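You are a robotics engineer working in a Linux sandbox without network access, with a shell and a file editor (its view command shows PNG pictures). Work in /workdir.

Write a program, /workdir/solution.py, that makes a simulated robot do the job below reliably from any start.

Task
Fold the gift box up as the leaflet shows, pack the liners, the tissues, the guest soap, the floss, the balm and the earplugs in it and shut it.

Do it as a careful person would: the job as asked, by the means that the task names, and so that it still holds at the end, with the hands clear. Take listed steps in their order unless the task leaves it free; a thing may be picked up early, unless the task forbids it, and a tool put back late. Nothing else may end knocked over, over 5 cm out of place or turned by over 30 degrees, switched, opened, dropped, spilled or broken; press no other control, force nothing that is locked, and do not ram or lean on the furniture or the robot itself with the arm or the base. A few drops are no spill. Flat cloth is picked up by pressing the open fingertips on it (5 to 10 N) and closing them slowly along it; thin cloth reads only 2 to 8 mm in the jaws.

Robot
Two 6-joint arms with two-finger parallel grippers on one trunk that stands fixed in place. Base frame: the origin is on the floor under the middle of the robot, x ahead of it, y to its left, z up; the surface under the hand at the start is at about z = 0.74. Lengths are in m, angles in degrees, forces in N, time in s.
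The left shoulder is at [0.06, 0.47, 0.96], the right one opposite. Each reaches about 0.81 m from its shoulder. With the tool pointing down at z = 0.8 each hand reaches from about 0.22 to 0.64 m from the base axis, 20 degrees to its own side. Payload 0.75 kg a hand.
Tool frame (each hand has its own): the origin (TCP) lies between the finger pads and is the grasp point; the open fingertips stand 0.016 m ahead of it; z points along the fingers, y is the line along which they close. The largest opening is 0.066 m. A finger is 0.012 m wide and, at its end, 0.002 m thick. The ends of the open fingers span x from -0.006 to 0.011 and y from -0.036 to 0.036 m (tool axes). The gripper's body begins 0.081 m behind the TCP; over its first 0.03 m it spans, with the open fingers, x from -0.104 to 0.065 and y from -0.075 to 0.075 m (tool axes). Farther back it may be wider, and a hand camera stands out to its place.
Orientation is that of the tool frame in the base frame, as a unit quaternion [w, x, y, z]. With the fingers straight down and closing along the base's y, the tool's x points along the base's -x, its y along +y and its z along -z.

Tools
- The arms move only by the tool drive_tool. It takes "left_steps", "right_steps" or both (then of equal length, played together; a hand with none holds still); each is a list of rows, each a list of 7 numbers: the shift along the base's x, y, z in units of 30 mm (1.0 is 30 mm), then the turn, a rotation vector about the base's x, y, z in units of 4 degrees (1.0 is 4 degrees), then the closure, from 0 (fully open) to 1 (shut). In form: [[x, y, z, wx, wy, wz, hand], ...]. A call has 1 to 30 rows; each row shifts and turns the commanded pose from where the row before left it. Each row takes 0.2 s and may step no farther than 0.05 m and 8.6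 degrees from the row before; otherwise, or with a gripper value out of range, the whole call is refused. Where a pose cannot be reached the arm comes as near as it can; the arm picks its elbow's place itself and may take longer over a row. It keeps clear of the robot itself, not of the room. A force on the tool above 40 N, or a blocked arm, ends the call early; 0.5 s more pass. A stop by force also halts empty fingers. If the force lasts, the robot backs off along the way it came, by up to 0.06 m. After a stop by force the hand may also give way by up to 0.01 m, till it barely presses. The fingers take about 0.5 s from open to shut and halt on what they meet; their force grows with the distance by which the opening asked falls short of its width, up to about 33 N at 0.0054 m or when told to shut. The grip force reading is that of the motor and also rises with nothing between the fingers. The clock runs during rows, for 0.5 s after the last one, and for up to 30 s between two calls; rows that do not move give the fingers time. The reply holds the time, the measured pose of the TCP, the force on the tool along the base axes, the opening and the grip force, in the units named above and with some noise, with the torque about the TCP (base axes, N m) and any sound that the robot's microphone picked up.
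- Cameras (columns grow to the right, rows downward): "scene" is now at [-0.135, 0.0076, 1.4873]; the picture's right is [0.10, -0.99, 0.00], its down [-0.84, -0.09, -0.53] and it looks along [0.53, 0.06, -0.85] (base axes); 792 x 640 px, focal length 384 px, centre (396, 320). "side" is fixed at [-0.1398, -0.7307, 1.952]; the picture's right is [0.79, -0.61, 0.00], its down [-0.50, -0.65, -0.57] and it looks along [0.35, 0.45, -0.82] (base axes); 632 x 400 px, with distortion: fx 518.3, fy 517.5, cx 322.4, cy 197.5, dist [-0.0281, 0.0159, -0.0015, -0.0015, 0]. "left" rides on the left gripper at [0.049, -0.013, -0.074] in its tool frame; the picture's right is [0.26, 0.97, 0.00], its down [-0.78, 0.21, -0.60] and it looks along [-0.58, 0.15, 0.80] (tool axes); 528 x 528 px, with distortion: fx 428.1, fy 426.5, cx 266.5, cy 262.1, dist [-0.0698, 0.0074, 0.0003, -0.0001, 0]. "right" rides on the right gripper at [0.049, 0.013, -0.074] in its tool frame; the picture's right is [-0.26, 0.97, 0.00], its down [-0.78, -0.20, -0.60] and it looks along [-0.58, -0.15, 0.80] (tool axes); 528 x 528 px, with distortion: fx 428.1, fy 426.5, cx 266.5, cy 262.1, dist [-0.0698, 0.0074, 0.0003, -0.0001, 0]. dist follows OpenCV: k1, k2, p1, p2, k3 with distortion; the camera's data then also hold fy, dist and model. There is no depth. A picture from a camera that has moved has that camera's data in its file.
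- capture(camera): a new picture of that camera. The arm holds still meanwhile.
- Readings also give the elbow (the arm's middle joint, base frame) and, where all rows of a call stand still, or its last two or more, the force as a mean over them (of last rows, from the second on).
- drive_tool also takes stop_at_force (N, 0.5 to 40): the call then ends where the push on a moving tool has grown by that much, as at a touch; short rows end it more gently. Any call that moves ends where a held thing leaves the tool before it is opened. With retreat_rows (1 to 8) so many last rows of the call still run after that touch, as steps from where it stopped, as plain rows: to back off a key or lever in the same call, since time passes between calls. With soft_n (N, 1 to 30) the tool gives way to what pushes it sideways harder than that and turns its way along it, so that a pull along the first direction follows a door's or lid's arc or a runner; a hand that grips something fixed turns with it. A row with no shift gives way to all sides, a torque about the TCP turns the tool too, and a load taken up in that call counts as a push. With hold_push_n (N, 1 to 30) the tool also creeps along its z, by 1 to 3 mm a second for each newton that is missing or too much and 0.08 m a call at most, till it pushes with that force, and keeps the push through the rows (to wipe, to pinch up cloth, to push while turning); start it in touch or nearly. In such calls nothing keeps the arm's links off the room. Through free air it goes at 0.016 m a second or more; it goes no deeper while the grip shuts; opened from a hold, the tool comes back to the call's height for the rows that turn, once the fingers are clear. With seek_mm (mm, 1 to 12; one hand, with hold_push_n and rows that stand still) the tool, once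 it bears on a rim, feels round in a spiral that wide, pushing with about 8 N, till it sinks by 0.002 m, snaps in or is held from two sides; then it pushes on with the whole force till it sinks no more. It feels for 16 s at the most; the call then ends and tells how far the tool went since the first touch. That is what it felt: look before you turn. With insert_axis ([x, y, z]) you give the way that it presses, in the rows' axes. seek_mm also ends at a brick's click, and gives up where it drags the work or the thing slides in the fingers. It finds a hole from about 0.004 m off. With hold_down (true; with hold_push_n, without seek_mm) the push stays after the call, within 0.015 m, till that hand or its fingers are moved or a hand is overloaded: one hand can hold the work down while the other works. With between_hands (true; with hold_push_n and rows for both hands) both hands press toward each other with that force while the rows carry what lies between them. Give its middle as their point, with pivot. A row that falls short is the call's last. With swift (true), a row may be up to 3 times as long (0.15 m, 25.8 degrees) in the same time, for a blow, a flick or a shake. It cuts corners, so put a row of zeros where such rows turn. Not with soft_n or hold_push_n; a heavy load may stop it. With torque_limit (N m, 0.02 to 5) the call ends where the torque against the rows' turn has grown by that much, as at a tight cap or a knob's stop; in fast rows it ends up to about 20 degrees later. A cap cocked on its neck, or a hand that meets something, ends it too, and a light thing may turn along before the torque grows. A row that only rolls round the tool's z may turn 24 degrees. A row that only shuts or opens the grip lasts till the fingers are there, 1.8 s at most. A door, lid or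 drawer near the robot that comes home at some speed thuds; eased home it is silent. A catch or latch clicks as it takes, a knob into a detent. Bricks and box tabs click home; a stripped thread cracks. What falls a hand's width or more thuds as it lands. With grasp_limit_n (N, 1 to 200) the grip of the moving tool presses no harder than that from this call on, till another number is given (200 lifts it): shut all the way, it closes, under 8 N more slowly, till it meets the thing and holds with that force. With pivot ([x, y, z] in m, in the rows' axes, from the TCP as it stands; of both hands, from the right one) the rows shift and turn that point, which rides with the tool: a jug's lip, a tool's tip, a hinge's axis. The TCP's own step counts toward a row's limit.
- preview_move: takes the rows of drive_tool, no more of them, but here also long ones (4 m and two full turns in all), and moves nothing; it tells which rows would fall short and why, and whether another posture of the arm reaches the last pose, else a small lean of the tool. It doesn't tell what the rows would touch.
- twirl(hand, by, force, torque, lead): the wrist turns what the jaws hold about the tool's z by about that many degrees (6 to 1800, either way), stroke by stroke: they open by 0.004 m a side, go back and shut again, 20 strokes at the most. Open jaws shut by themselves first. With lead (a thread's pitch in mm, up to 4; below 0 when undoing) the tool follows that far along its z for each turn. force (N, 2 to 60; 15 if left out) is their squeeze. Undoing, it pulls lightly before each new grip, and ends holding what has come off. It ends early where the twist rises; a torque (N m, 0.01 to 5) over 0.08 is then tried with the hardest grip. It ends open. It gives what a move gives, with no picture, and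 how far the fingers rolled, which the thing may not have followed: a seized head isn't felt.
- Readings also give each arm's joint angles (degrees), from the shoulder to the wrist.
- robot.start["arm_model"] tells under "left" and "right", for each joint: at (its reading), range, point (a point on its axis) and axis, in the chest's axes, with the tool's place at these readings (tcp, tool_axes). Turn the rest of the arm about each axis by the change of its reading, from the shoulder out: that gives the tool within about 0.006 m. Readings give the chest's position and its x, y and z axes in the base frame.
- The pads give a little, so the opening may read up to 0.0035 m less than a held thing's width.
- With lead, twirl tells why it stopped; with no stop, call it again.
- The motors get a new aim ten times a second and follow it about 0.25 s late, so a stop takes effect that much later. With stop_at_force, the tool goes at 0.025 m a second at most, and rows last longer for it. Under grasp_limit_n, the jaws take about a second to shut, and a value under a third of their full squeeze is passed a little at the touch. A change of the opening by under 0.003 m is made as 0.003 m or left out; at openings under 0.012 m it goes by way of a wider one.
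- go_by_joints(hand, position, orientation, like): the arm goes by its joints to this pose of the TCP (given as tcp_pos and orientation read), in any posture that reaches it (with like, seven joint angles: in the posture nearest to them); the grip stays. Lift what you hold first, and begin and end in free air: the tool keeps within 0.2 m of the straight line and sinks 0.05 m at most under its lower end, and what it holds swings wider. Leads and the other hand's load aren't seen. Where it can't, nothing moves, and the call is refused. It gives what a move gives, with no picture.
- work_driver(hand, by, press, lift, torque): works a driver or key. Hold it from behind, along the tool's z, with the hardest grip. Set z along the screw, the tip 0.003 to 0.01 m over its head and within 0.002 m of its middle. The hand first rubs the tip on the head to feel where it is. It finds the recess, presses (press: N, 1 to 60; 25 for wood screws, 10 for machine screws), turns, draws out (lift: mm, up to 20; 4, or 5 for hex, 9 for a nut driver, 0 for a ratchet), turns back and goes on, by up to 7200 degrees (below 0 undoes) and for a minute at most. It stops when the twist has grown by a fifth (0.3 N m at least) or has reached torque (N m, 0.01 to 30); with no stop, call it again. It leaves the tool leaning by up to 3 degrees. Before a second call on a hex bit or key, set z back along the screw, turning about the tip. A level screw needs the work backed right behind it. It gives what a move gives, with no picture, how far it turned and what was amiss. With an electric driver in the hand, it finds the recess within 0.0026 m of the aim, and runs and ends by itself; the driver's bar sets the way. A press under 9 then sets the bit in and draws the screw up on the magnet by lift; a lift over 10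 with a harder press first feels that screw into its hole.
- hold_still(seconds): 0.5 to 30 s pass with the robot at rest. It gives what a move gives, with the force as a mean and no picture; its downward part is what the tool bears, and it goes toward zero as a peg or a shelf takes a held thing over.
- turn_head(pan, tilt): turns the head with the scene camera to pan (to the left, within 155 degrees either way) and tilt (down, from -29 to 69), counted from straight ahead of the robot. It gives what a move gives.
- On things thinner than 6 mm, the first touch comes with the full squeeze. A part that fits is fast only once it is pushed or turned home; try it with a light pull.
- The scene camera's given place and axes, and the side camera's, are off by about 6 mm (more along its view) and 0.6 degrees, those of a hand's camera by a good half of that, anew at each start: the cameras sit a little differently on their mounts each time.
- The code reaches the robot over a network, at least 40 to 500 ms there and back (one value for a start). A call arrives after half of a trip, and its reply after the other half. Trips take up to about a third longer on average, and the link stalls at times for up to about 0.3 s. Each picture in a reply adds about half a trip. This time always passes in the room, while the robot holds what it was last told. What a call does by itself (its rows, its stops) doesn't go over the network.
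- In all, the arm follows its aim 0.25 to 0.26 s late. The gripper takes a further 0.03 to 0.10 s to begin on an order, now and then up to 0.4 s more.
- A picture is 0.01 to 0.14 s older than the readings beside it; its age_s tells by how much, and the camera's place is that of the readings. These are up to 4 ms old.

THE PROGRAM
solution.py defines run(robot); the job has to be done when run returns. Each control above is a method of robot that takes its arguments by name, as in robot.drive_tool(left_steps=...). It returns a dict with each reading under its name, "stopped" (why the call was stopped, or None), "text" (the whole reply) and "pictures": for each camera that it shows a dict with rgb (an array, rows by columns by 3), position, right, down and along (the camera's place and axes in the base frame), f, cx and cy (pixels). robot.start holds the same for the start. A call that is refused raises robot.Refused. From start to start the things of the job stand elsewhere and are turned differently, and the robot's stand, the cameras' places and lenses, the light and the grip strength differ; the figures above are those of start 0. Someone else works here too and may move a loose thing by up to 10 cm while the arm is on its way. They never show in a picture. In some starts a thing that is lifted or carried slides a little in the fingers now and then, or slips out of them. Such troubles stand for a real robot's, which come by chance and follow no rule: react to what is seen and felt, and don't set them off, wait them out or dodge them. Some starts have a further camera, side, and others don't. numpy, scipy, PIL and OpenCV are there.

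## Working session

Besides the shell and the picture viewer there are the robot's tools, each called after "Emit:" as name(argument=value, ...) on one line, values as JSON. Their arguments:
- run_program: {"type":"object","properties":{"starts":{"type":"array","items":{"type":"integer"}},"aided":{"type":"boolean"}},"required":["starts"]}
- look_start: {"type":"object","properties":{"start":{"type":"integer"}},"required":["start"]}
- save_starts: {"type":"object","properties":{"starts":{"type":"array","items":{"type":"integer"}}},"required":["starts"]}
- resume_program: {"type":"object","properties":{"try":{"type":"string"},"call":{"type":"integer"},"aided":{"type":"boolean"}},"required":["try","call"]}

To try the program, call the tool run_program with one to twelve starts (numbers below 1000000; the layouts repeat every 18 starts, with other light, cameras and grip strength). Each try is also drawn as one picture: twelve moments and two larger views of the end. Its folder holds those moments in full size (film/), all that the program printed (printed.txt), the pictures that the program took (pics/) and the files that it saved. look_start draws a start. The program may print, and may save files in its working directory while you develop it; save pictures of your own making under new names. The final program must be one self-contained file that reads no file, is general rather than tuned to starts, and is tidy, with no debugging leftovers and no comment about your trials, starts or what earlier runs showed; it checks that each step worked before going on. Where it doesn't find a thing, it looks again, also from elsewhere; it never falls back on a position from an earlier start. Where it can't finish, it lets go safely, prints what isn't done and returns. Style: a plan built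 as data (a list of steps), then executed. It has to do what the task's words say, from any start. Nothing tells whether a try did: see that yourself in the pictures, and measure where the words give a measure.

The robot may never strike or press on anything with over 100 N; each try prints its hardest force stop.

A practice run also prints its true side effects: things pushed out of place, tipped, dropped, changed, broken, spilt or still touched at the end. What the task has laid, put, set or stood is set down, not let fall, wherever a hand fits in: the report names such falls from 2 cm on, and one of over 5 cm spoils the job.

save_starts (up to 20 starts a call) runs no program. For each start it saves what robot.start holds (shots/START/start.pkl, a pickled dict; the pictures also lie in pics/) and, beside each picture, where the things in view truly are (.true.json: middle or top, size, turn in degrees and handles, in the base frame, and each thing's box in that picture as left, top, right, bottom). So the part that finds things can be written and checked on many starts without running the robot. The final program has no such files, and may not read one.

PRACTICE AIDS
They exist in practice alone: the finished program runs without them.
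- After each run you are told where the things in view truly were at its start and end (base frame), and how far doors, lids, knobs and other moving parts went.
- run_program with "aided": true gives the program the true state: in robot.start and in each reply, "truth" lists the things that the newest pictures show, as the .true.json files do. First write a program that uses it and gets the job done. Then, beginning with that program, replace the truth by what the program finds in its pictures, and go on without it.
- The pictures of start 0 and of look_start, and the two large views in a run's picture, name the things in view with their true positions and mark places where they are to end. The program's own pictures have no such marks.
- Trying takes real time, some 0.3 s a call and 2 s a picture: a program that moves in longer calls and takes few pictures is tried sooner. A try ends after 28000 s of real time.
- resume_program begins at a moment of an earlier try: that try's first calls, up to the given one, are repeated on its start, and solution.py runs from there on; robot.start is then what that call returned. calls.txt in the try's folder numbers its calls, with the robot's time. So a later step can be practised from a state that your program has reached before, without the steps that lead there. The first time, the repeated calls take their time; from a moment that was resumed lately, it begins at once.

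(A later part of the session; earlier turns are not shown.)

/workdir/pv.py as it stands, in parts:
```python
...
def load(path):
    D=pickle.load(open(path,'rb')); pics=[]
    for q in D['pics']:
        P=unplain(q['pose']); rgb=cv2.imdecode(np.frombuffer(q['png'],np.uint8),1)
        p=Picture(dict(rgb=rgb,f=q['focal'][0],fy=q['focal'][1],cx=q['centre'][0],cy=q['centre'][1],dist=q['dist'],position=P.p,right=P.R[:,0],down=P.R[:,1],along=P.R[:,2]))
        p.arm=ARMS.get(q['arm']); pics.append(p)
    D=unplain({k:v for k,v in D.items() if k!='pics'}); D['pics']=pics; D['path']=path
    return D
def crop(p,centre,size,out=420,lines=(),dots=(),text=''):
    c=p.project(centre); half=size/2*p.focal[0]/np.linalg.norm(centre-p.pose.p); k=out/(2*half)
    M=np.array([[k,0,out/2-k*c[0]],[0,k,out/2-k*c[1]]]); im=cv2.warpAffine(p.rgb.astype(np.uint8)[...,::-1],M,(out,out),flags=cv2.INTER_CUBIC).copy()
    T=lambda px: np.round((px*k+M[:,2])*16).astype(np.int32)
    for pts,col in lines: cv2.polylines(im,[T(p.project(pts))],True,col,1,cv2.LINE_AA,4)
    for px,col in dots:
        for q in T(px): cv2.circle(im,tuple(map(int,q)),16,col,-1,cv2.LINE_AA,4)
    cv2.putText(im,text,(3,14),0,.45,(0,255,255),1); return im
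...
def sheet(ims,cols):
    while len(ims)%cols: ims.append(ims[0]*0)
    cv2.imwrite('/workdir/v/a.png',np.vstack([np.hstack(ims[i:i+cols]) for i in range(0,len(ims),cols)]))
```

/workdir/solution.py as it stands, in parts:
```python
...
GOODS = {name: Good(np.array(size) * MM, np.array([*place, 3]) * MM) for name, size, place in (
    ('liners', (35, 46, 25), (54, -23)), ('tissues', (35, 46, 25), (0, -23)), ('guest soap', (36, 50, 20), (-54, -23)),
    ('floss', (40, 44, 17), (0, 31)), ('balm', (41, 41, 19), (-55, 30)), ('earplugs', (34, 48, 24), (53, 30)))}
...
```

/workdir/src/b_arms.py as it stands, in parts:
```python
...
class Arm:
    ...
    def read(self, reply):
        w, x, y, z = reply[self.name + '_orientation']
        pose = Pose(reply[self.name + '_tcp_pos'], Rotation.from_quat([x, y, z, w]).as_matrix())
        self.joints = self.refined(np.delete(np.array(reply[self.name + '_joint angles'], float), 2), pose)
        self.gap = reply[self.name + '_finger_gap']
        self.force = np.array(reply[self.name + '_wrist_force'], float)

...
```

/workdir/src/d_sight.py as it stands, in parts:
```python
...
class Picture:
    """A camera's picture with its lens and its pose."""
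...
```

```bash
cd /workdir; cat src/h_job.py src/i_plan.py
```

```text
# ------------------------------------------------------------------ the job

CLEAR = TABLE + 0.11        # a TCP this high passes over the walls
BRISK = {'step': 0.042, 'swing': 8.0}
TRIES = 3


class Job:
    """What is known of the things on the table, and the work on them."""

    def __init__(self, robot):
        self.body = Body(robot)
        self.robot, self.left, self.right = robot, self.body.left, self.body.right
        self.box = self.tray = None
        self.scene_error = Pose()       # the scene camera's true pose in its given frame
        self.goods = {}
        self.locked = False

    # ---- looking

    def picture(self, arm=None):
        """A picture of a hand's camera, or else of the scene camera, with the camera's true pose."""
        name = arm.name if arm else 'scene'
        picture = Picture(self.robot.capture(camera=name)['pictures'][name])
        if arm:
            picture.arm, picture.joints = arm, arm.refined(arm.joints, picture.given @ arm.drawn_mount.inverse())
            picture.pose = arm.true_pose(picture.joints) @ arm.mount()
        else:
            picture.pose = picture.given @ self.scene_error
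        return picture

    def find_blank(self):
        for pan, tilt in ((-5, 55), (-25, 55), (15, 50)):
            self.body.take(self.robot.turn_head(pan=pan, tilt=tilt))
            picture = self.picture()
            blank, match = search_blank(picture)
            if match > 0.6:
                return blank, picture
        raise Trouble('the flat box is not to be seen')

    def survey(self):
        """Finds the flat box, and learns from views of it how the arms and the cameras truly stand."""
        arms, views, fingers = [self.right, self.left], [], {}
        parks = {arm: Pose((0.33, 0.42 * arm.side, 1.02), DOWN) for arm in arms}
        for arm in arms:
            self.body.send_to(arm, parks[arm])
        blank = first = self.find_blank()[0]
        for arm in arms:
            own = []
            for aim in itertools.islice(survey_aims(arm, blank, own), 14):
                self.move({arm: arm.way_to(aim, TABLE) + [aim] * 2})
                picture = self.picture(arm)
                matches, miss = match_flat(picture, blank, (60, 45, 30, 20, 12, 6, 3, 2)[4 * (len(own) > 1):])
                if miss < 0.4:
                    own.append(picture)
                    views.append((picture, matches))
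                    blank = calibrate(arms, views, blank, fingers)
            self.move({arm: arm.way_to(Aim(parks[arm], OPENING), CLEAR)})
            if len(own) < 5:
                raise Trouble(f'the {arm.name} camera does not make out the box')
            fingers[arm] = (own[0], match_fingers(arm, own))
        blank = calibrate(arms, views, blank, fingers)
        last, scene = self.find_blank()
        if max(np.divide(first.gap(last), (0.009, 4))) > 1 or match_flat(scene, blank, (9, 6, 3, 2))[1] > 0.5:
            raise Trouble('the box was moved')
        self.scene_error = scene.given.inverse() @ scene.pose
        self.box = Box(blank)
        self.find_tray(scene)

    def view(self):
        """Lifts the hands off and has them look at the box from its front and its back."""
        self.lift(self.left, self.right)
        open_lid = 15 < self.box.folds['back'] < 75
        ways = {}
        for arm, heading in ((self.left, -68), (self.right, 112)):
            target = self.box.pose([0, -0.12, 0.05] if open_lid and arm is self.right else [0, 0.01, 0.02])
            ways[arm] = arm.way_to(viewing_aim(arm, target, heading, 0.36), self.height(arm))
        self.move({arm: way + way[-1:] for arm, way in ways.items()}, **BRISK)

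    # ---- moving

    def move(self, ways, **options):
        self.body.move(ways, **options)

    def other(self, arm):
        return self.left if arm is self.right else self.right

    def height(self, arm):
        """How high a TCP has to be to pass over the box. Only the right hand goes beyond its back wall."""
        points = self.box.raised_points()
        if arm is self.left:
            points = points[points[:, 1] > self.box.pose.p[1] - 0.11]
        return max(CLEAR, points[:, 2].max(initial=0) + 0.045)

    def lift(self, *arms):
        """Takes hands straight up, clear of the box, and makes sure where they are told to be."""
        ways = {}
        for arm in arms:
            aim = arm.aim.pushing((0, 0, 0))
            if aim.pose.p[2] < self.height(arm) - 0.005:
                ways[arm] = [(aim.shifted(UP * 0.01), 0.005), aim.shifted(UP * max(0.011, self.height(arm) - aim.pose.p[2]))]
        if ways:
            self.move(ways)
        for arm in arms:
            if not arm.sure:
                with contextlib.suppress(self.robot.Refused):
                    self.body.send_to(arm, arm.forward(arm.joints).shifted(UP * 0.015))

    def aside(self, arm):
        self.move({arm: arm.way_to(Aim(Pose((0.33, self.box.pose.p[1] + 0.44 * arm.side, TABLE + 0.2), DOWN), 0.04), self.height(arm))}, **BRISK)

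    def press(self, arm, aim, force, height=CLEAR):
        self.move({arm: arm.way_to(aim, height) + [(aim.shifted(UP * 0.01), 0.02), (aim, 0.004), aim.shifted(-UP * MM).pushing(-UP * force)]}, **BRISK)

    def hold(self, arm, spots, way, boxes=(), force=18):
        """Presses the box down at one of the spots, out of the way that the other hand will go."""
        card = np.vstack([box.raised_points() for box in (self.box, *boxes)])
        self.press(arm, holding_aim(arm, [(self.box.pose([x * MM, y * MM, CARD]), gap * MM) for x, y, gap in spots], way, card), force)

    def pinch(self, arm, grip, force=0.0):
        """Closes the fingers on a wall and bears down on it."""
        shut = grip.opened(0)
        self.move({arm: arm.way_to(grip, self.height(arm)) + [(grip, 0.015)] + [shut] * 4 + [shut.pushing(-UP * force)]}, grasp_limit_n=200, **BRISK)

    def unpinch(self, arm, gap=0.032):
        aim = arm.aim.pushing((0, 0, 0))
        self.move({arm: [aim] + [aim.opened(gap)] * 3 + [aim.opened(gap).shifted(UP * 0.05)]})

    def against(self, worker, way, **options):
        """Moves one hand while the other, which holds the box, pushes against it."""
        holder = self.other(worker)
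        rest = holder.aim.pushing(holder.aim.push * UP)
        counter = [rest.pushing(rest.push - 0.7 * aim_of(leg).push * [1, 1, 0]) for leg in way]
        self.move({worker: way, holder: counter}, **options)

    def approach(self, arm, way, height=None):
        self.move({arm: arm.way_to(aim_of(way[0]), height or self.height(arm))}, **BRISK)

    def work(self, arm, way, height=CLEAR, **options):
        self.approach(arm, way, height)
        self.against(arm, way, **options)

    def bring(self, x, y):
        """Slides the box over the table to where the next fold is within reach, unless it is there."""
        goal = on_table(x, y, 0)
        for attempt in range(TRIES + 1):
            distance, angle = self.box.pose.gap(goal)
            flat = self.box.folds['front'] < 8
            skew = angle > 4 + attempt and (flat or self.locked)
            if distance < 0.01 + 0.003 * attempt and not skew:
                return
            if attempt == TRIES:
                raise Trouble('the box does not slide')
            if self.locked:
                self.carry(goal)
            elif skew:
                self.drag(goal)
            else:
                self.slide(Pose(goal.p, self.box.pose.R))
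            self.see()

    def drag(self, goal):
        """Turns and slides the box with a fingertip on each end."""
        ways = {}
        for arm, along in ((self.left, 0.15), (self.right, -0.17)):
            spot = rot_z(np.clip(-yaw_of(self.box.pose) / 2, -25, 25)) @ [0, along, CARD]
            start, end = self.box.pose(spot), goal(spot)
            R = reaching_axes(arm, max(start, end, key=lambda point: np.linalg.norm(point - arm.shoulder)), 6)
            self.press(arm, fingertip_at(start, R), 8)
            ways[arm] = [fingertip_at(self.box.pose.toward(goal, share)(spot) - UP * MM, R, push=3 * unit(end - start) - 8 * UP)
                         for share in (0.1, 0.4, 0.7, 1.0, 1.0)]
        self.move(ways, step=0.01)
        self.box = Box(goal, self.box.folds)

    def slide(self, goal):
        """Slides the box under a hand that presses on its floor."""
        arm, shift = self.right, goal.p - self.box.pose.p
        self.aside(self.left)
        self.hold(arm, [(0, -20, 60), (0, -45, 50), (0, -55, 35)], [self.left.aim], force=10)
        start = arm.aim.pushing(-UP * 9)
        self.move({arm: [start] + [start.shifted(shift).pushing(start.push + 4 * unit(shift))] * 3}, step=0.01)
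        self.box = Box(goal, self.box.folds)

    def carry(self, goal):
        """Slides the box by its far side."""
        arm = self.right
        self.aside(self.left)
        self.pinch(arm, side_grip(self.box, arm, 1, 0, -10))
        self.move({arm: [Aim(goal @ self.box.pose.inverse() @ arm.aim.pose, 0, unit(goal.p - self.box.pose.p))] * 2}, step=0.012)
        self.unpinch(arm)
        self.box = Box(goal, self.box.folds)

    def beside_tray(self, room, nearest):
        """The y of a box that has so much room toward the tray."""
        return min(nearest, self.tray(block_points(TRAY_SIZE, 1))[:, 1].min() - room)

    # ---- folding

    def pry_side(self, s):
        self.bring(0.372 - 0.043 * s, -0.23)
        touch, flick = pry_ways(self.box, s)
        self.hold(self.left, [(-s * 10, 62, 60), (-s * 40, 102, 60)], touch + flick)
        self.work(self.right, touch)
        across = self.box.pose.R[:, 0]
        for way in (flick[:2], flick):
            miss = across * (across @ (self.right.pose.p - flick[0].pose.p))
            self.against(self.right, [aim.shifted(miss) for aim in way])
        self.see({'side' + SIGN[s]: (0, 8, 40)})

    def fold_side(self, s):
        self.bring(0.372 - 0.043 * s, -0.23)
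        way = side_way(self.box, s)
        self.hold(self.left, [(-s * 40, 102, 60), (-s * 55, 158, 60)], way)
        self.work(self.right, way)
        self.see({'side' + SIGN[s]: (0, 86, 100), 'front ear' + SIGN[s]: (-25, -10, 5), 'back ear' + SIGN[s]: (-25, -10, 5)})

    def fold_ear(self, end, s):
        self.bring(0.372, -0.225)
        name = end + ' ear' + SIGN[s]
        fold = ear_way(self.box, self.right, end, s) if self.box.folds[name] < 58 else []
        squeeze = squeeze_way(self.box, end, s)
        self.hold(self.left, [(0, 55, 60), (-s * 30, 102, 60)] if end == 'back' else [(-s * 55, 158, 60), (-s * 72, 165, 35)], fold + squeeze)
        if fold:
            self.work(self.right, fold)
        self.work(self.right, squeeze, TABLE + 0.08, grasp_limit_n=15)
        self.see({name: (-20, 86, 125), 'side' + SIGN[s]: (55, 78, 95)})

    def raise_front(self):
        self.bring(0.372, -0.225)
        up, down = tilt_ways(self.box, self.right)
        crease = Crease(self.box, 'front')
        boxes = [Box(about(crease.origin, crease.axis, -angle) @ self.box.pose, {**self.box.folds, 'front': angle}) for angle in (25, 50, 64)]
        self.hold(self.left, [(0, 106, 24)], up, boxes)
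        self.work(self.right, up, grasp_limit_n=200)
        self.lift(self.left)
        self.aside(self.left)
        self.move({self.right: down})
        self.see({'front': (0, 28, 45), 'side+': (70, 88, 95)})

    def curl_top(self):
        way = curl_way(self.box)
        self.aside(self.left)
        self.approach(self.right, way)
        self.move({self.right: way})
        self.see({'front': (5, 20, 45), 'rim': (0, 56, 85)})

    def lock_front(self):
        self.bring(0.33, self.beside_tray(0.113, -0.13))
        left, right, pose, heard = self.left, self.right, self.box.pose, self.body.clicks
        self.press(right, fingertip_at(pose([0, -0.045, CARD]), hand_axes(pose.R[:, 0], -pose.R[:, 1] * 28), gap=0.04), 14)
        lean, up, down = lock_ways(self.box)
        self.work(left, lean, self.height(left))
        rest = right.aim.pushing(right.aim.push * UP)
        self.move({left: up + down, right: [rest] * len(up) + [rest.pushing(-UP * force) for force in (11, 7, 3)]}, grasp_limit_n=8)
        self.squeeze_walls()
        self.move({left: [left.aim.opened(0.016)] * 4 + [left.aim.opened(0.03), left.aim.opened(0.03).shifted(UP * 0.07)]})
        if self.body.clicks == heard and self.squeezed:
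            self.press(left, fingertip_at(pose([0, 0.0695, 0.054]), hand_axes(pose.R[:, 0], -pose.R[:, 0] * 20)), 10, TABLE + 0.08)
        self.locked = self.body.clicks > heard
        self.see({'front': (20, 90, 95), 'rim': (40, 85, 110), 'inner': (0, 95, 115), 'side+': (70, 90, 95), 'side-': (70, 90, 95)})

    def squeeze_walls(self):
        """Works the inner wall's tabs over the floor to their slots. The pads cling to the card, so it goes by stages."""
        arm = self.left
        for stage in range(8):
            gap = arm.gap
            if stage:
                self.move({arm: [arm.aim.opened(gap + 0.003)] * 2 + [astride_aim(self.box, gap + 0.003)] * 2})
            rolls = np.linspace(0, 8 if gap > 0.02 else 4, 5)
            self.move({arm: [astride_aim(self.box, max(gap - 0.003 * k, 0.009), roll).opened(0) for k, roll in enumerate(rolls)]}, grasp_limit_n=200)
            self.squeezed = arm.gap < 0.012
            if self.squeezed and gap - arm.gap < 0.002:
                return

    def bring_for_lid(self):
        self.bring(0.397, self.beside_tray(0.113, -0.13))

    def raise_back(self):
        self.bring_for_lid()
        left, right = self.left, self.right
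        tip, take, held, swing = raise_ways(self.box, side_grip(self.box, left, -1, -0.02, 30))
        self.move({left: left.way_to(aim_of(tip[0]), CLEAR) + tip, right: right.way_to(take[0], CLEAR)}, grasp_limit_n=200)
        self.take_card(take)
        self.move({left: held, right: swing})
        self.move({left: [left.aim.pushing(-UP * 8 - self.box.pose.R[:, 0] * 4)] * 2})
        self.unpinch(left)
        self.see({'back': (0, 30, 55), 'lid': (-5, 10, 30)})

    def take_card(self, way):
        self.move({self.right: way}, grasp_limit_n=200)
        if self.right.gap < 0.8 * MM:
            raise Trouble('the card is not between the fingers')

    def fold_wing(self, s):
        self.bring_for_lid()
        name, slope = 'wing' + SIGN[s], np.clip(self.box.slope, 29, 36)
        standing = self.box.folds[name] > 58
        take, roll = ([], []) if standing else wing_ways(self.box, s, slope)
        enter, squeeze = wing_squeeze_ways(self.box if standing else self.box.sloped(slope).changed({name: 68}), s)
        self.hold(self.left, [(0, -20, 60), (0, 10, 60)], take + roll + enter + squeeze, force=20)
        if not standing:
            self.approach(self.right, take)
            self.take_card(take)
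            self.move({self.right: roll})
        self.move({self.right: self.right.way_to(enter[0], self.height(self.right) if standing else TABLE) + enter}, **BRISK)
        self.move({self.right: squeeze})
        self.see({name: (0, 91, 110), 'back': (5, 26, 45), 'lid': (-5, 8, 25)})

    def fold_flap(self):
        self.bring_for_lid()
        take, swing = flap_ways(self.box)
        self.hold(self.left, [(0, 30, 60), (-55, 25, 30), (55, 25, 30)], take + swing, force=15)
        self.approach(self.right, take)
        self.take_card(take)
        self.move({self.right: swing})
        self.see({'flap': (-20, 70, 95), 'back': (0, 18, 40), 'lid': (-5, 6, 25)})

    # ---- packing

    def pack(self, name):
        arm, good = self.left, GOODS[name]
        self.bring(0.325, self.beside_tray(0.1, -0.11))
        self.aside(self.right)
        self.find_goods()
        others = [pose(block_points(GOODS[other].size)) for other, pose in self.goods.items() if other != name]
        limit = max(0.52, self.tray(block_points(TRAY_SIZE, 1))[:, 0].max() + 0.02)
        take, put = carrying_aims(arm, name, self.goods[name], self.box.pose @ Pose(good.place), np.vstack([self.box.raised_points(), *others]), limit)
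        hover = take.backed(0.06).opened(OPENING)
        self.move({arm: arm.way_to(hover, hover.pose.p[2] + 0.02) + [hover] * 2})
        take = Aim(self.moved_since(name) @ take.pose, take.gap)
        shut, put_shut = take.opened(0), put.opened(0)
        self.move({arm: [take.backed(0.05), take.backed(0.035), (take, 0.012), take] + [shut] * 6}, grasp_limit_n=18)
        self.check_grip(name)
        self.move({arm: [(shut.shifted(UP * 0.02), 0.01)] + arm.way_to(put_shut, TABLE + 0.095)})
        self.check_grip(name)
        self.move({arm: [(put_shut.shifted(UP * 0.01), 0.015), (put_shut.pushing(-UP * 2), 0.005), put_shut.pushing(-UP * 2)]})
        self.move({arm: [put] * 4 + [(put.backed(0.03), 0.01), put.backed(0.07)]}, grasp_limit_n=200)
        self.goods[name] = self.box.pose @ Pose(good.place)
        self.see()

    def check_grip(self, name):
        if not -0.006 < self.left.gap - GOODS[name].size[0] < 0.011:
            raise Trouble(f'the {name} is not in the fingers')

    def shut(self):
        left, right, grip = self.left, self.right, front_grip(self.box)
        self.pinch(left, grip, 6)
        lift, pinch, lower, free = shut_ways(self.box)
        self.approach(right, lift)
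        self.move({right: lift})
        self.move({right: pinch})
        forward = self.box.pose.R[:, 1]
        self.move({left: [grip.opened(0)] + [grip] * 3 + [grip.shifted(UP * 0.04 + forward * 0.005), grip.shifted(UP * 0.08 + forward * 0.28)]})
        for way in (lower[:6], lower[6:9], lower[9:14], lower[14:]):
            self.move({right: way})
            if np.linalg.norm(right.pose.p - right.aim.pose.p) > 0.014:
                raise Trouble('the lid catches on the walls')
        self.move({right: free})
        self.box = self.box.changed({'back': 90, 'lid': 90, 'flap': 90})
        self.see({'back': (25, 90, 95), 'lid': (0, 90, 98), 'flap': (30, 88, 100)})

    def recover(self):
        """After a mishap: lets go, draws the hands back, and looks at everything afresh."""
        if self.box is None:
            return
        for arm in (self.left, self.right):
            self.body.start_afresh(arm)
            if arm.aim.pose.p[2] < self.height(arm):
                loose = arm.aim.opened(min(arm.gap + 0.02, OPENING))
                self.move({arm: [loose] * 3 + [(loose.backed(0.05), 0.01)]}, grasp_limit_n=200)
        self.see({name: (-20, angle, 125) for name, angle in self.box.folds.items() if name != 'floor'})


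# ----------------------------------------------------------------- the plan

Step = namedtuple('Step', 'words action arguments done')


def folded(**ranges):
    return lambda job: all(low <= job.box.folds[name] <= high for name, (low, high) in ranges.items())


def make_plan():
    plan = [Step('find the box and the tray', Job.survey, (), lambda job: job.tray is not None)]
    ends = ((1, 'far'), (-1, 'near'))
    for s, end in ends:
        plan += [Step(f'lift the {end} side off the table', Job.pry_side, (s,), folded(**{'side' + SIGN[s]: (4, 110)})),
                 Step(f'fold the {end} side up', Job.fold_side, (s,), folded(**{'side' + SIGN[s]: (72, 110)}))]
    plan += [Step(f'fold the {end} {wall} ear in', Job.fold_ear, (wall, s), folded(**{f'{wall} ear' + SIGN[s]: (80, 125)}))
             for wall in ('back', 'front') for s, end in ends]
    plan += [Step('bend the front wall up', Job.raise_front, (), folded(front=(17, 100))),
             Step('fold the wall top over', Job.curl_top, (), folded(rim=(35, 120))),
             Step('press the inner wall down till its tabs click', Job.lock_front, (), lambda job: job.locked),
             Step('bend the back wall up', Job.raise_back, (), lambda job: job.box.slope > 22)]
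    plan += [Step(f'fold the {end} wing in', Job.fold_wing, (s,), folded(**{'wing' + SIGN[s]: (86.5, 115)})) for s, end in ends]
    plan += [Step('fold the flap in', Job.fold_flap, (), folded(flap=(62, 110)))]
    plan += [Step(f'pack the {name}', Job.pack, (name,), lambda job, name=name: job.is_packed(name)) for name in GOODS]
    plan += [Step('shut the lid', Job.shut, (), folded(back=(84, 96), lid=(85, 96)))]
    return plan


def carry_out(job, step):
    """Works at a step till it is seen to be done. Tells whether it is."""
    for _ in range(TRIES):
        if step.done(job):
            return True
        try:
            step.action(job, *step.arguments)
        except (Trouble, job.robot.Refused) as trouble:
            print(f'{step.words}: {trouble}')
            job.recover()
    return step.done(job)
```

```bash
cd /workdir; cat src/x_dev.py; cat pv.py; cat t13.py; cat mk.sh lg l1
```

```text
# ---- development harness
import pickle, os, time, sys
np.set_printoptions(precision=1, suppress=True, linewidth=200)
_log = None
def log(*a):
    global _log
    _log = _log or open('log.txt', 'w')
    _log.write(' '.join(map(str, a)) + '\n'); _log.flush()

class Counting:
    def __init__(self, robot, n=0):
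        self.robot, self.n, self.start, self.Refused, self.truth = robot, n, robot.start, robot.Refused, None
    def __getattr__(self, name):
        def call(**k):
            r = getattr(self.robot, name)(**k); self.n += 1
            if 'truth' in r: self.truth = r['truth']
            odd = [l for l in r.get('text', '').splitlines() if not re.match(r'(clock|left|right|chest|head pan|stops so far)', l)]
            big = ['%s%s' % (k[0], np.round(r[k + '_wrist_force']).astype(int)) for k in ('left', 'right') if np.linalg.norm(r.get(k + '_wrist_force', 0)) > 33]
            if big and name == 'drive_tool': log('   F#%d' % self.n, *big)
            if odd and name != 'capture': log('   #%d %s:' % (self.n, name), ' | '.join(odd)[:300])
            return r
        return call

def unplain(o):
    if isinstance(o, tuple) and len(o) and isinstance(o[0], str) and o[0] == 'Pose': return Pose(o[1], o[2])
    if isinstance(o, tuple) and len(o) and isinstance(o[0], str) and o[0] == 'Box': return Box(unplain(o[1]), o[2])
    if isinstance(o, tuple) and len(o) and isinstance(o[0], str) and o[0] == 'Aim': return Aim(unplain(o[1]), o[2], o[3])
    if isinstance(o, dict): return {k: unplain(v) for k, v in o.items()}
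    return o

SHORT = {'front wall': 'front', 'wall top': 'rim', 'inner wall': 'inner', 'back wall': 'back', 'lid': 'lid', 'lid flap': 'flap'}
for _w, _s in (('left', '+'), ('right', '-')):
    SHORT.update({_w + ' side': 'side' + _s, _w + ' front ear': 'front ear' + _s, _w + ' back ear': 'back ear' + _s, _w + ' lid wing': 'wing' + _s})

def tip(arm, finger=0):
    return arm.pose([FINGERTIP[0], finger * arm.gap / 2, FINGERTIP[2]])

def box_from_truth(T, box):
    folds = {SHORT[n[9:]]: t['now'] for n, t in T.items() if 'now' in t}
    new = box.changed(folds); b = T.get('gift box')
    if b:
        pts = [(SHORT[n[9:]], np.array(t['centre'])) for n, t in T.items() if 'now' in t]
        fr = Box(Pose(), new.folds).frames()
        def mid(n): o = PANELS[n][3]; return fr[n]((o.min(0) + o.max(0)) / 2)
        pts = [(mid(n), c) for n, c in pts if n in ('front', 'back', 'lid', 'flap', 'side+', 'side-', 'rim')] + [(np.zeros(3), np.array(b['centre']))] * 2
        y0 = wrap(b['yaw'] + 180)
        x = least_squares(lambda v: np.r_[np.concatenate([(on_table(*v)(m) - c)[:2] / MM for m, c in pts]), v[2] - y0], [*b['centre'][:2], y0], loss='soft_l1').x
        new.pose = on_table(*x)
    return new, folds

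def good_from_truth(t):
    return Pose((*t['centre'][:2], t['foot_top_z'][0]), rot_z(t['yaw'] - (0 if t['name'] == 'floss' else 90)))

def clearance(a, b):
    A, B = hand_points(a), hand_points(b)
    C = np.vstack([A, B]); C2 = C[(C[:, 1] > -.25) & (C[:, 1] < .05)]
    return round(cKDTree(A).query(B, distance_upper_bound=.1)[0].clip(0, .1).min() / MM), round(deck_clearance(C) / MM), round((.54 + .577 * (C2[:, 2] - TABLE) - C2[:, 0]).min(initial=.1) / MM)

def plain(o):
    if isinstance(o, Pose): return ('Pose', o.p, o.R)
    if isinstance(o, Aim): return ('Aim', plain(o.pose), o.gap, o.push)
    if isinstance(o, Box): return ('Box', plain(o.pose), o.folds)
    if isinstance(o, dict): return {k: plain(v) for k, v in o.items()}
    return o

def show_folds(f): return ' '.join('%s %.0f' % (k.replace('front ear', 'fe').replace('back ear', 'be'), v) for k, v in f.items() if abs(v) > 0.5)

class Watching:
    """Logs clearances, stops and records pictures."""
    check = True
    def move(self, ways, **o):
        if self.check:
            n = max(len(w) for w in ways.values()); cs = []; prev = None
            for i in range(n):
                g = lambda arm: aim_of(ways[arm][min(i, len(ways[arm]) - 1)]) if arm in ways else arm.aim
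                now = (g(self.left), g(self.right)); prev = prev or (self.left.aim, self.right.aim)
                k = int(max(a.pose.gap(b.pose)[0] for a, b in zip(prev, now)) / .05) + 1
                cs.append(np.min([clearance(*[a.toward(b, (m + 1) / k) for a, b in zip(prev, now)]) for m in range(k)], 0)); prev = now
            cs = np.array(cs)
            if cs.min() < 12: log('   CLOSE hands/deck', cs.min(0), 'at', cs.argmin(0), 'of', n, 'in', self.where())
            for arm, w in ways.items():
                bad = [i for i, a in enumerate(w) if not arm.reaches(aim_of(a).pose)]
                if bad: log('   UNREACHABLE', arm.name, bad, 'of', len(w), 'in', self.where())
        self.body.move(ways, **o)
    def where(self):
        import traceback
        return '/'.join(f.name for f in traceback.extract_stack()[-6:-2] if f.name not in ('run', 'carry_out', '<module>', 'dev_run'))

class DevJob(Watching, Job):
    check = False
    offset = Pose()
    def __init__(self, robot):
        Job.__init__(self, Counting(robot)); self.T = {}; self.shots = []
    def picture(self, arm=None):
        p = Job.picture(self, arm); self.T.update({t['name']: t for t in self.robot.truth or []}); self.shots.append(p); return p
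    def record(self, kind, pictures, **more):
        pics = [dict(png=cv2.imencode('.png', p.rgb.astype(np.uint8))[1].tobytes(), pose=plain(p.pose), arm=p.arm and p.arm.name, focal=p.focal, centre=p.centre, dist=p.dist) for p in pictures]
        goods = {n: (self.offset @ good_from_truth(self.T[n])) for n in GOODS if n in self.T}
        pickle.dump(dict(kind=kind, pics=pics, goods=plain(goods), T=dict(self.T), tray=plain(self.tray), hands={a.name: plain(Aim(a.pose, a.gap)) for a in (self.left, self.right)}, **plain(more)), open('see_%03d.pkl' % self.robot.n, 'wb'))
    def survey(self):
        Job.survey(self)
        true, _ = box_from_truth(self.T, self.box); self.offset = self.box.pose @ true.pose.inverse()
        log('surveyed', self.box.pose.p[:2] / MM, round(yaw_of(self.box.pose), 1), 'off', (self.box.pose.p - true.pose.p)[:2] / MM, round(yaw_of(self.offset), 1), '\n  ', self.left.errors, '\n  ', self.right.errors, 'scene', to_vector(self.scene_error.R), self.scene_error.p / MM)
        self.record('survey', self.shots[-1:], true=self.box)
    def find_tray(self, picture=None):
        t = self.T.get('goods tray') or dict(centre=[.464, .219], yaw=-113)
        self.tray = on_table(*t['centre'][:2], t['yaw'])
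    def truth_now(self):
        true, folds = box_from_truth(self.T, self.box); true.pose = self.offset @ true.pose
        return true, folds
    def see(self, expected={}):
        self.lift(self.left, self.right); self.T = {}; self.picture(); near = self.truth_now()[1]; self.T = {}
        self.view(); pictures = [self.picture(), self.picture(self.left), self.picture(self.right)]
        prior = self.box; self.box = self.box.changed(near); self.box, folds = self.truth_now(); fresh = {**near, **folds}
        stale = [n for n in expected if n not in fresh]
        if len(expected) < 8: self.box = self.box.changed({n: expected[n][1] for n in stale})
        self.record('box', pictures, prior=prior, expected=expected, true=self.box, fresh=list(fresh))
        log('  see #%d t%.0f' % (self.robot.n, self.body.reply['clock']), self.box.pose.p[:2] / MM, round(yaw_of(self.box.pose), 1), show_folds({n: v for n, v in fresh.items() if n in expected or abs(v - prior.folds[n]) > 3}), 'STALE %s' % stale if 0 < len(stale) and len(expected) < 8 else '')
    def find_goods(self):
        arm = self.left; aim = viewing_aim(arm, self.tray.p, -25, 0.36, 15)
        self.move({arm: arm.way_to(aim, CLEAR) + [aim]})
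        self.record('goods', [self.picture(), self.picture(arm)], true=self.box)
        self.goods.update({n: self.offset @ good_from_truth(self.T[n]) for n in GOODS if n in self.T})
    def moved_since(self, name):
        self.record('hover', [self.picture(self.left)], name=name, true=self.box)
        new = self.offset @ good_from_truth(self.T[name]); motion = new @ self.goods[name].inverse()
        if new.gap(self.goods[name])[0] > 0.012: raise Trouble(name + ' was moved')
        self.goods[name] = new
        return motion
    def is_packed(self, name):
        if name not in self.T: return False
        p = self.box.pose.inverse()((self.offset @ good_from_truth(self.T[name])).p)
        if abs(p[0]) < .09 and abs(p[1]) < .06: log('   packed', name, p / MM, 'yaw', round(wrap(yaw_of(good_from_truth(self.T[name])) - yaw_of(self.box.pose), 180)), 'tilt', self.T[name]['tilt']); return True
        return False
    def note(self, tag, cams=(None,), only=(), arms='lr'):
        L, R = self.left, self.right; self.T = {}
        for c in cams: self.picture(c)
        b, f = self.truth_now()
        I = lambda v: np.round(v).astype(int)
        log('    ', tag, '#%d' % self.robot.n, *['%s e%s F%s g%.0f/%.0f' % (a.name[0], I((a.pose.p - a.aim.pose.p) / MM), I(a.force), a.gap / MM, a.aim.gap / MM) for a in (L, R) if a.name[0] in arms], '|', I((b.pose.p - self.box.pose.p)[:2] / MM), round(yaw_of(b.pose) - yaw_of(self.box.pose)), show_folds({n: v for n, v in f.items() if not only or n in only}), '\n')
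        return b
    def save(self, name):
        S = dict(n=self.robot.n, arms={k: dict(a.__dict__) for k, a in self.body.arms.items()}, job={k: getattr(self, k) for k in ('box', 'tray', 'scene_error', 'goods', 'locked', 'offset')})
        pickle.dump(plain(S), open('%s.state' % name, 'wb'))

def resume(robot, path, kind=DevJob):
    S = unplain(pickle.load(open('/workdir/runs/' + path + '.state', 'rb')))
    j = kind(robot); j.robot.n = S['n']; j.__dict__.update(S['job'])
    for k, a in j.body.arms.items(): a.__dict__.update(S['arms'][k])
    return j

def dev_run(job, first=0, last=99):
    global print
    print = log
    for i, step in list(enumerate(make_plan()))[first:last]:
        log('== %d %s (#%d)' % (i, step.words, job.robot.n)); job.save('s%02d' % i)
        if not carry_out(job, step._replace(action=getattr(type(job), step.action.__name__))): log('GAVE UP'); return
    job.save('s%02d' % (i + 1)); log('END #%d' % job.robot.n)
# perception test helpers
import glob,json
exec(''.join(open(f).read() for f in sorted(glob.glob('/workdir/src/[a-x]*_*.py'))))
log=lambda *a: print(*a,flush=True)
ARMS={n:Arm(n) for n in('left','right')}
def load(path):
    D=pickle.load(open(path,'rb')); pics=[]
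    for q in D['pics']:
        P=unplain(q['pose']); rgb=cv2.imdecode(np.frombuffer(q['png'],np.uint8),1)
        p=Picture(dict(rgb=rgb,f=q['focal'][0],fy=q['focal'][1],cx=q['centre'][0],cy=q['centre'][1],dist=q['dist'],position=P.p,right=P.R[:,0],down=P.R[:,1],along=P.R[:,2]))
        p.arm=ARMS.get(q['arm']); pics.append(p)
    D=unplain({k:v for k,v in D.items() if k!='pics'}); D['pics']=pics; D['path']=path
    return D
def crop(p,centre,size,out=420,lines=(),dots=(),text=''):
    c=p.project(centre); half=size/2*p.focal[0]/np.linalg.norm(centre-p.pose.p); k=out/(2*half)
    M=np.array([[k,0,out/2-k*c[0]],[0,k,out/2-k*c[1]]]); im=cv2.warpAffine(p.rgb.astype(np.uint8)[...,::-1],M,(out,out),flags=cv2.INTER_CUBIC).copy()
    T=lambda px: np.round((px*k+M[:,2])*16).astype(np.int32)
    for pts,col in lines: cv2.polylines(im,[T(p.project(pts))],True,col,1,cv2.LINE_AA,4)
    for px,col in dots:
        for q in T(px): cv2.circle(im,tuple(map(int,q)),16,col,-1,cv2.LINE_AA,4)
    cv2.putText(im,text,(3,14),0,.45,(0,255,255),1); return im
def wire(box,col=(0,255,0)): return [(f(PANELS[n][3]),col) for n,f in box.frames().items()]
def sheet(ims,cols):
    while len(ims)%cols: ims.append(ims[0]*0)
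    cv2.imwrite('/workdir/v/a.png',np.vstack([np.hstack(ims[i:i+cols]) for i in range(0,len(ims),cols)]))
exec(open('pv.py').read())
def ranges_for(prior,expected):
    lk=prior.folds['inner']>90 and prior.folds['front']>85
    return {**{n:(a-12,a,a+12) for n,a in prior.folds.items() if abs(a)>3 and not (lk and n in('front','rim','inner','front ear+','front ear-'))},**expected}
def dots(box,p):
    e=Edges(box,p); s=e.support(); return [(e.pixels[s>0],(0,255,0)),(e.pixels[s<=0],(255,0,0))]
def shade(p):
    q=Picture.__new__(Picture); q.__dict__=dict(p.__dict__); q.rgb=p.rgb+p.blind[...,None]*np.array([0,0,60],np.float32); q.rgb=q.rgb.clip(0,255); return q
if __name__=='__main__':
    F=[f for a in sys.argv[1:] for f in sorted(glob.glob('runs/'+a+'.pkl'))]; ims=[]
    for f in F:
        D=load(f)
        if D['kind']!='box': continue
        T=D['true']; t=time.time(); R=ranges_for(D['prior'],D['expected']); b,q=fit_box(D['prior'],D['pics'],R)
        I=lambda v: np.round(v,1)
        print(f[5:-4].replace('_start','s').replace('/see',''),'%.1fs q%.2f'%(time.time()-t,q),I((b.pose.p-T.pose.p)[:2]/MM),I(yaw_of(b.pose)-yaw_of(T.pose)),' '.join('%s %.0f/%.0f'%(n.replace('front ear','fe').replace('back ear','be'),b.folds[n],T.folds[n]) for n in D['fresh'] if abs(b.folds[n]-T.folds[n])>2.5),flush=True)
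        if len(F)<=3: ims+=[crop(shade(p),b.pose([0,-.05,.02]),.46,500,dots=dots(b,p),text=f[5:]) for p in D['pics']]
    if ims: sheet(ims,3)
#!/bin/bash
cd /workdir; cat src/[a-w]*_*.py src/x_dev.py $1 > solution.py; python3 -c "import solution"
#!/bin/bash
# lg [n newest runs]: short logs
for d in $(ls -d /workdir/runs/* | sort | tail -${1:-1}); do echo "#### $(basename $d)"; grep -v '^   \[' $d/log.txt | sed -e 's/; the commanded pose is now the measured one//' -e 's/ (the readings are from after the stop)//' -e 's/the force on the tool passed its limit/FORCE/' | grep -v 'an arm was stopped' | awk '/^==/{printf "\n%s %s %s:", $1,$2,$NF; next} {sub(/^ +see /," | "); printf "%s", $0} END{print ""}' | tr -s ' ' | cut -c1-${W:-900}; done
#!/bin/bash
d=$(ls -d /workdir/runs/* | sort | tail -1); basename $d; grep -v '^$' $d/log.txt | tr -s ' ' | cut -c1-${W:-250}
```

```bash
cd /workdir; ls shots/0 shots/0/pics; ls runs | tail -20; python3 - <<'E'
import pickle,glob
for f in sorted(glob.glob('runs/*/see_*.pkl')):
    D=pickle.load(open(f,'rb'))
    if D['kind']!='box': print(f,D['kind'],len(D['pics']),list(D['goods']), D.get('name'))
E
cat shots/0/pics/000_scene.true.json | head -c 2500
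```

```text
shots/0:
pics
start.pkl

shots/0/pics:
000_left.json
000_left.png
000_left.true.json
000_right.json
000_right.png
000_right.true.json
000_scene.json
000_scene.png
000_scene.true.json
000_side.json
000_side.png
000_side.true.json
081_start2
081_start5
081_start9
082_start0
082_start12
082_start2
082_start9
083_start12
084_start12
085_start12
086_start12
087_start12
088_start12
089_start12
090_start12
091_start12
092_start12
093_start12
094_start12
095_start12
runs/081_start0/see_036.pkl survey 1 ['liners', 'tissues', 'guest soap', 'floss', 'balm', 'earplugs'] None
runs/081_start5/see_036.pkl survey 1 ['liners', 'tissues', 'guest soap', 'floss', 'balm', 'earplugs'] None
runs/081_start9/see_036.pkl survey 1 ['liners', 'tissues', 'guest soap', 'floss', 'balm', 'earplugs'] None
runs/082_start0/see_036.pkl survey 1 ['liners', 'tissues', 'guest soap', 'floss', 'balm', 'earplugs'] None
runs/082_start12/see_036.pkl survey 1 ['liners', 'tissues', 'guest soap', 'floss', 'balm', 'earplugs'] None
runs/082_start9/see_036.pkl survey 1 ['liners', 'tissues', 'guest soap', 'floss', 'balm', 'earplugs'] None
runs/087_start12/see_352.pkl goods 2 ['liners', 'tissues', 'guest soap', 'floss', 'balm', 'earplugs'] None
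runs/087_start12/see_354.pkl hover 1 ['liners', 'tissues', 'guest soap', 'floss', 'balm', 'earplugs'] liners
runs/087_start12/see_368.pkl goods 2 ['liners', 'tissues', 'guest soap', 'floss', 'balm', 'earplugs'] None
runs/087_start12/see_370.pkl hover 1 ['liners', 'tissues', 'guest soap', 'floss', 'balm', 'earplugs'] tissues
runs/087_start12/see_384.pkl goods 2 ['liners', 'tissues', 'guest soap', 'floss', 'balm', 'earplugs'] None
runs/087_start12/see_386.pkl hover 1 ['liners', 'tissues', 'guest soap', 'floss', 'balm', 'earplugs'] guest soap
runs/087_start12/see_400.pkl goods 2 ['liners', 'tissues', 'guest soap', 'floss', 'balm', 'earplugs'] None
runs/087_start12/see_402.pkl hover 1 ['liners', 'tissues', 'guest soap', 'floss', 'balm', 'earplugs'] floss
runs/087_start12/see_416.pkl goods 2 ['liners', 'tissues', 'guest soap', 'floss', 'balm', 'earplugs'] None
runs/087_start12/see_418.pkl hover 1 ['liners', 'tissues', 'guest soap', 'floss', 'balm', 'earplugs'] balm
runs/087_start12/see_432.pkl goods 2 ['liners', 'tissues', 'guest soap', 'floss', 'balm', 'earplugs'] None
runs/087_start12/see_434.pkl hover 1 ['liners', 'tissues', 'guest soap', 'floss', 'balm', 'earplugs'] earplugs
{"time_s": 0.0, "things": [{"name": "gift box", "centre": [0.419, -0.243, 0.741], "size": [0.203, 0.153, 0.003], "yaw": 168.0, "tilt": 0, "foot_top_z": [0.74, 0.743], "box": [489, 262, 565, 345]}, {"name": "liners", "centre": [0.346, 0.209, 0.757], "size": [0.046, 0.035, 0.025], "yaw": -12.0, "tilt": 0, "foot_top_z": [0.744, 0.769], "box": [324, 298, 344, 320]}, {"name": "gift box inside", "top": [0.418, -0.245, 0.743], "size": [0.176, 0.116], "yaw": 168.0}, {"name": "tissues", "centre": [0.406, 0.116, 0.757], "size": [0.046, 0.035, 0.025], "yaw": -8.0, "tilt": 0, "foot_top_z": [0.744, 0.769], "box":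 [368, 280, 386, 301]}, {"name": "guest soap", "centre": [0.329, 0.133, 0.754], "size": [0.05, 0.036, 0.02], "yaw": -16.0, "tilt": 0, "foot_top_z": [0.744, 0.764], "box": [354, 305, 377, 331]}, {"name": "floss", "centre": [0.498, 0.176, 0.752], "size": [0.04, 0.044, 0.017], "yaw": -107.0, "tilt": 0, "foot_top_z": [0.744, 0.761], "box": [348, 251, 368, 270]}, {"name": "balm", "centre": [0.422, 0.192, 0.753], "size": [0.041, 0.041, 0.019], "yaw": -92.0, "tilt": 0, "foot_top_z": [0.744, 0.763], "box": [338, 275, 355, 293]}, {"name": "earplugs", "centre": [0.482, 0.1, 0.756], "size": [0.048, 0.034, 0.024], "yaw": -10.0, "tilt": 0, "foot_top_z": [0.744, 0.768], "box": [378, 255, 396, 278]}, {"name": "gift box front wall", "centre": [0.44, -0.144, 0.741], "moves": "turns", "axis": [0.98, -0.21, 0.0], "pivot": [0.435, -0.169, 0.741], "now": -0.0, "shut_open": [90.0, 0.0], "box": [466, 257, 503, 328]}, {"name": "gift box wall top", "centre": [0.446, -0.116, 0.741], "moves": "turns", "axis": [0.98, -0.21, 0.0], "pivot": [0.446, -0.12, 0.741], "now": -0.0, "shut_open": [90.0, 0.0], "box": [464, 258, 483, 321]}, {"name": "gift box right front ear", "centre": [0.317, -0.116, 0.741], "handles": [[0.326, -0.095, 0.741]], "moves": "turns", "axis": [0.98, -0.21, 0.0], "pivot": [0.31, -0.145, 0.741], "now": -0.0, "shut_open": [90.0, 0.0], "box": [461, 322, 490, 346]}, {"name": "gift box inner wall", "centre": [0.452, -0.089, 0.741], "handles": [[0.456, -0.073, 0.741]], "moves": "turns", "axis": [0.98, -0.21, 0.0], "pivot": [0.447, -0.113, 0.741], "now": -0.0, "shut_open": [90.0, 0.0], "box": [444, 254, 480, 320]}, {"name": "gift box right side", "centre": [0.295, -0.217, 0.741], "moves": "turns", "axis": [0.21, 0.98, 0.0], "pivot": [0.319, -0.222, 0.741], "now": 0.0, "shut_open": [90.0,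 0.0], "box": [486, 328, 557, 364]}, {"name": "goods tray", "centre": [0.414, 0.154, 0.746], 
```

```bash
cd /workdir; cat > t40.py <<'E'
exec(open('pv.py').read())
A=load('runs/087_start12/see_352.pkl'); B=load('runs/087_start12/see_354.pkl'); C=load('runs/087_start12/see_432.pkl'); D=load('runs/087_start12/see_434.pkl')
f=lambda p: cv2.resize(p.rgb.astype(np.uint8)[...,::-1],(528,528)) if p.arm else crop(p,np.array([.42,.08,.75]),.6,528)
sheet([f(p) for p in A['pics']+B['pics']+C['pics']+D['pics']],3)
E
python3 t40.py
```

```text
(no output)
```

View /workdir/v/a.png

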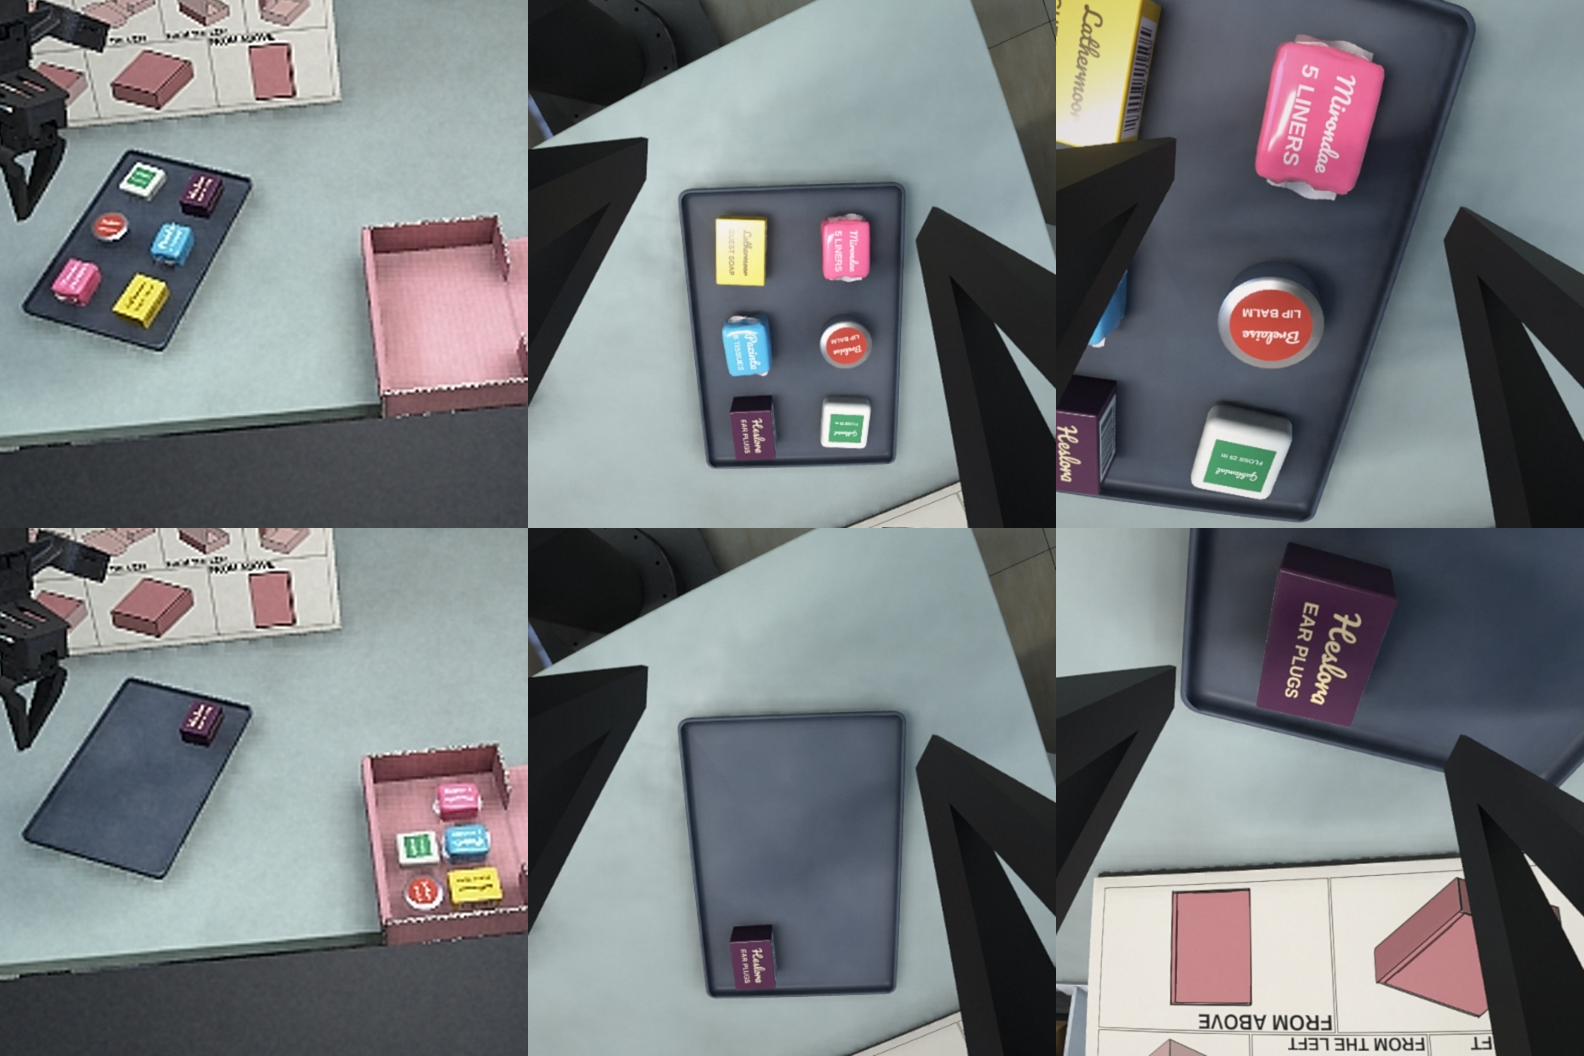

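```bash
cd /workdir; cat > t41.py <<'E'
exec(open('pv.py').read())
def shot(i):
    S=pickle.load(open('shots/%d/start.pkl'%i,'rb')); P={}; T={}
    for k,d in S['pictures'].items():
        P[k]=Picture(d); T.update({t['name']:t for t in json.load(open('shots/%d/pics/000_%s.true.json'%(i,k)))['things']})
    return S,P,T
if __name__=='__main__':
    ims=[]
    for i in sorted(map(int,os.listdir('shots'))):
        S,P,T=shot(i); c=np.mean([T[n]['centre'] for n in GOODS if n in T],0)
        ims.append(crop(P['scene'],c,.36,300,text=str(i)))
    sheet(ims,6)
E
python3 t41.py; ls shots
```

```text
0
1
10
11
12
13
14
15
16
17
2
3
4
5
6
7
8
9
```

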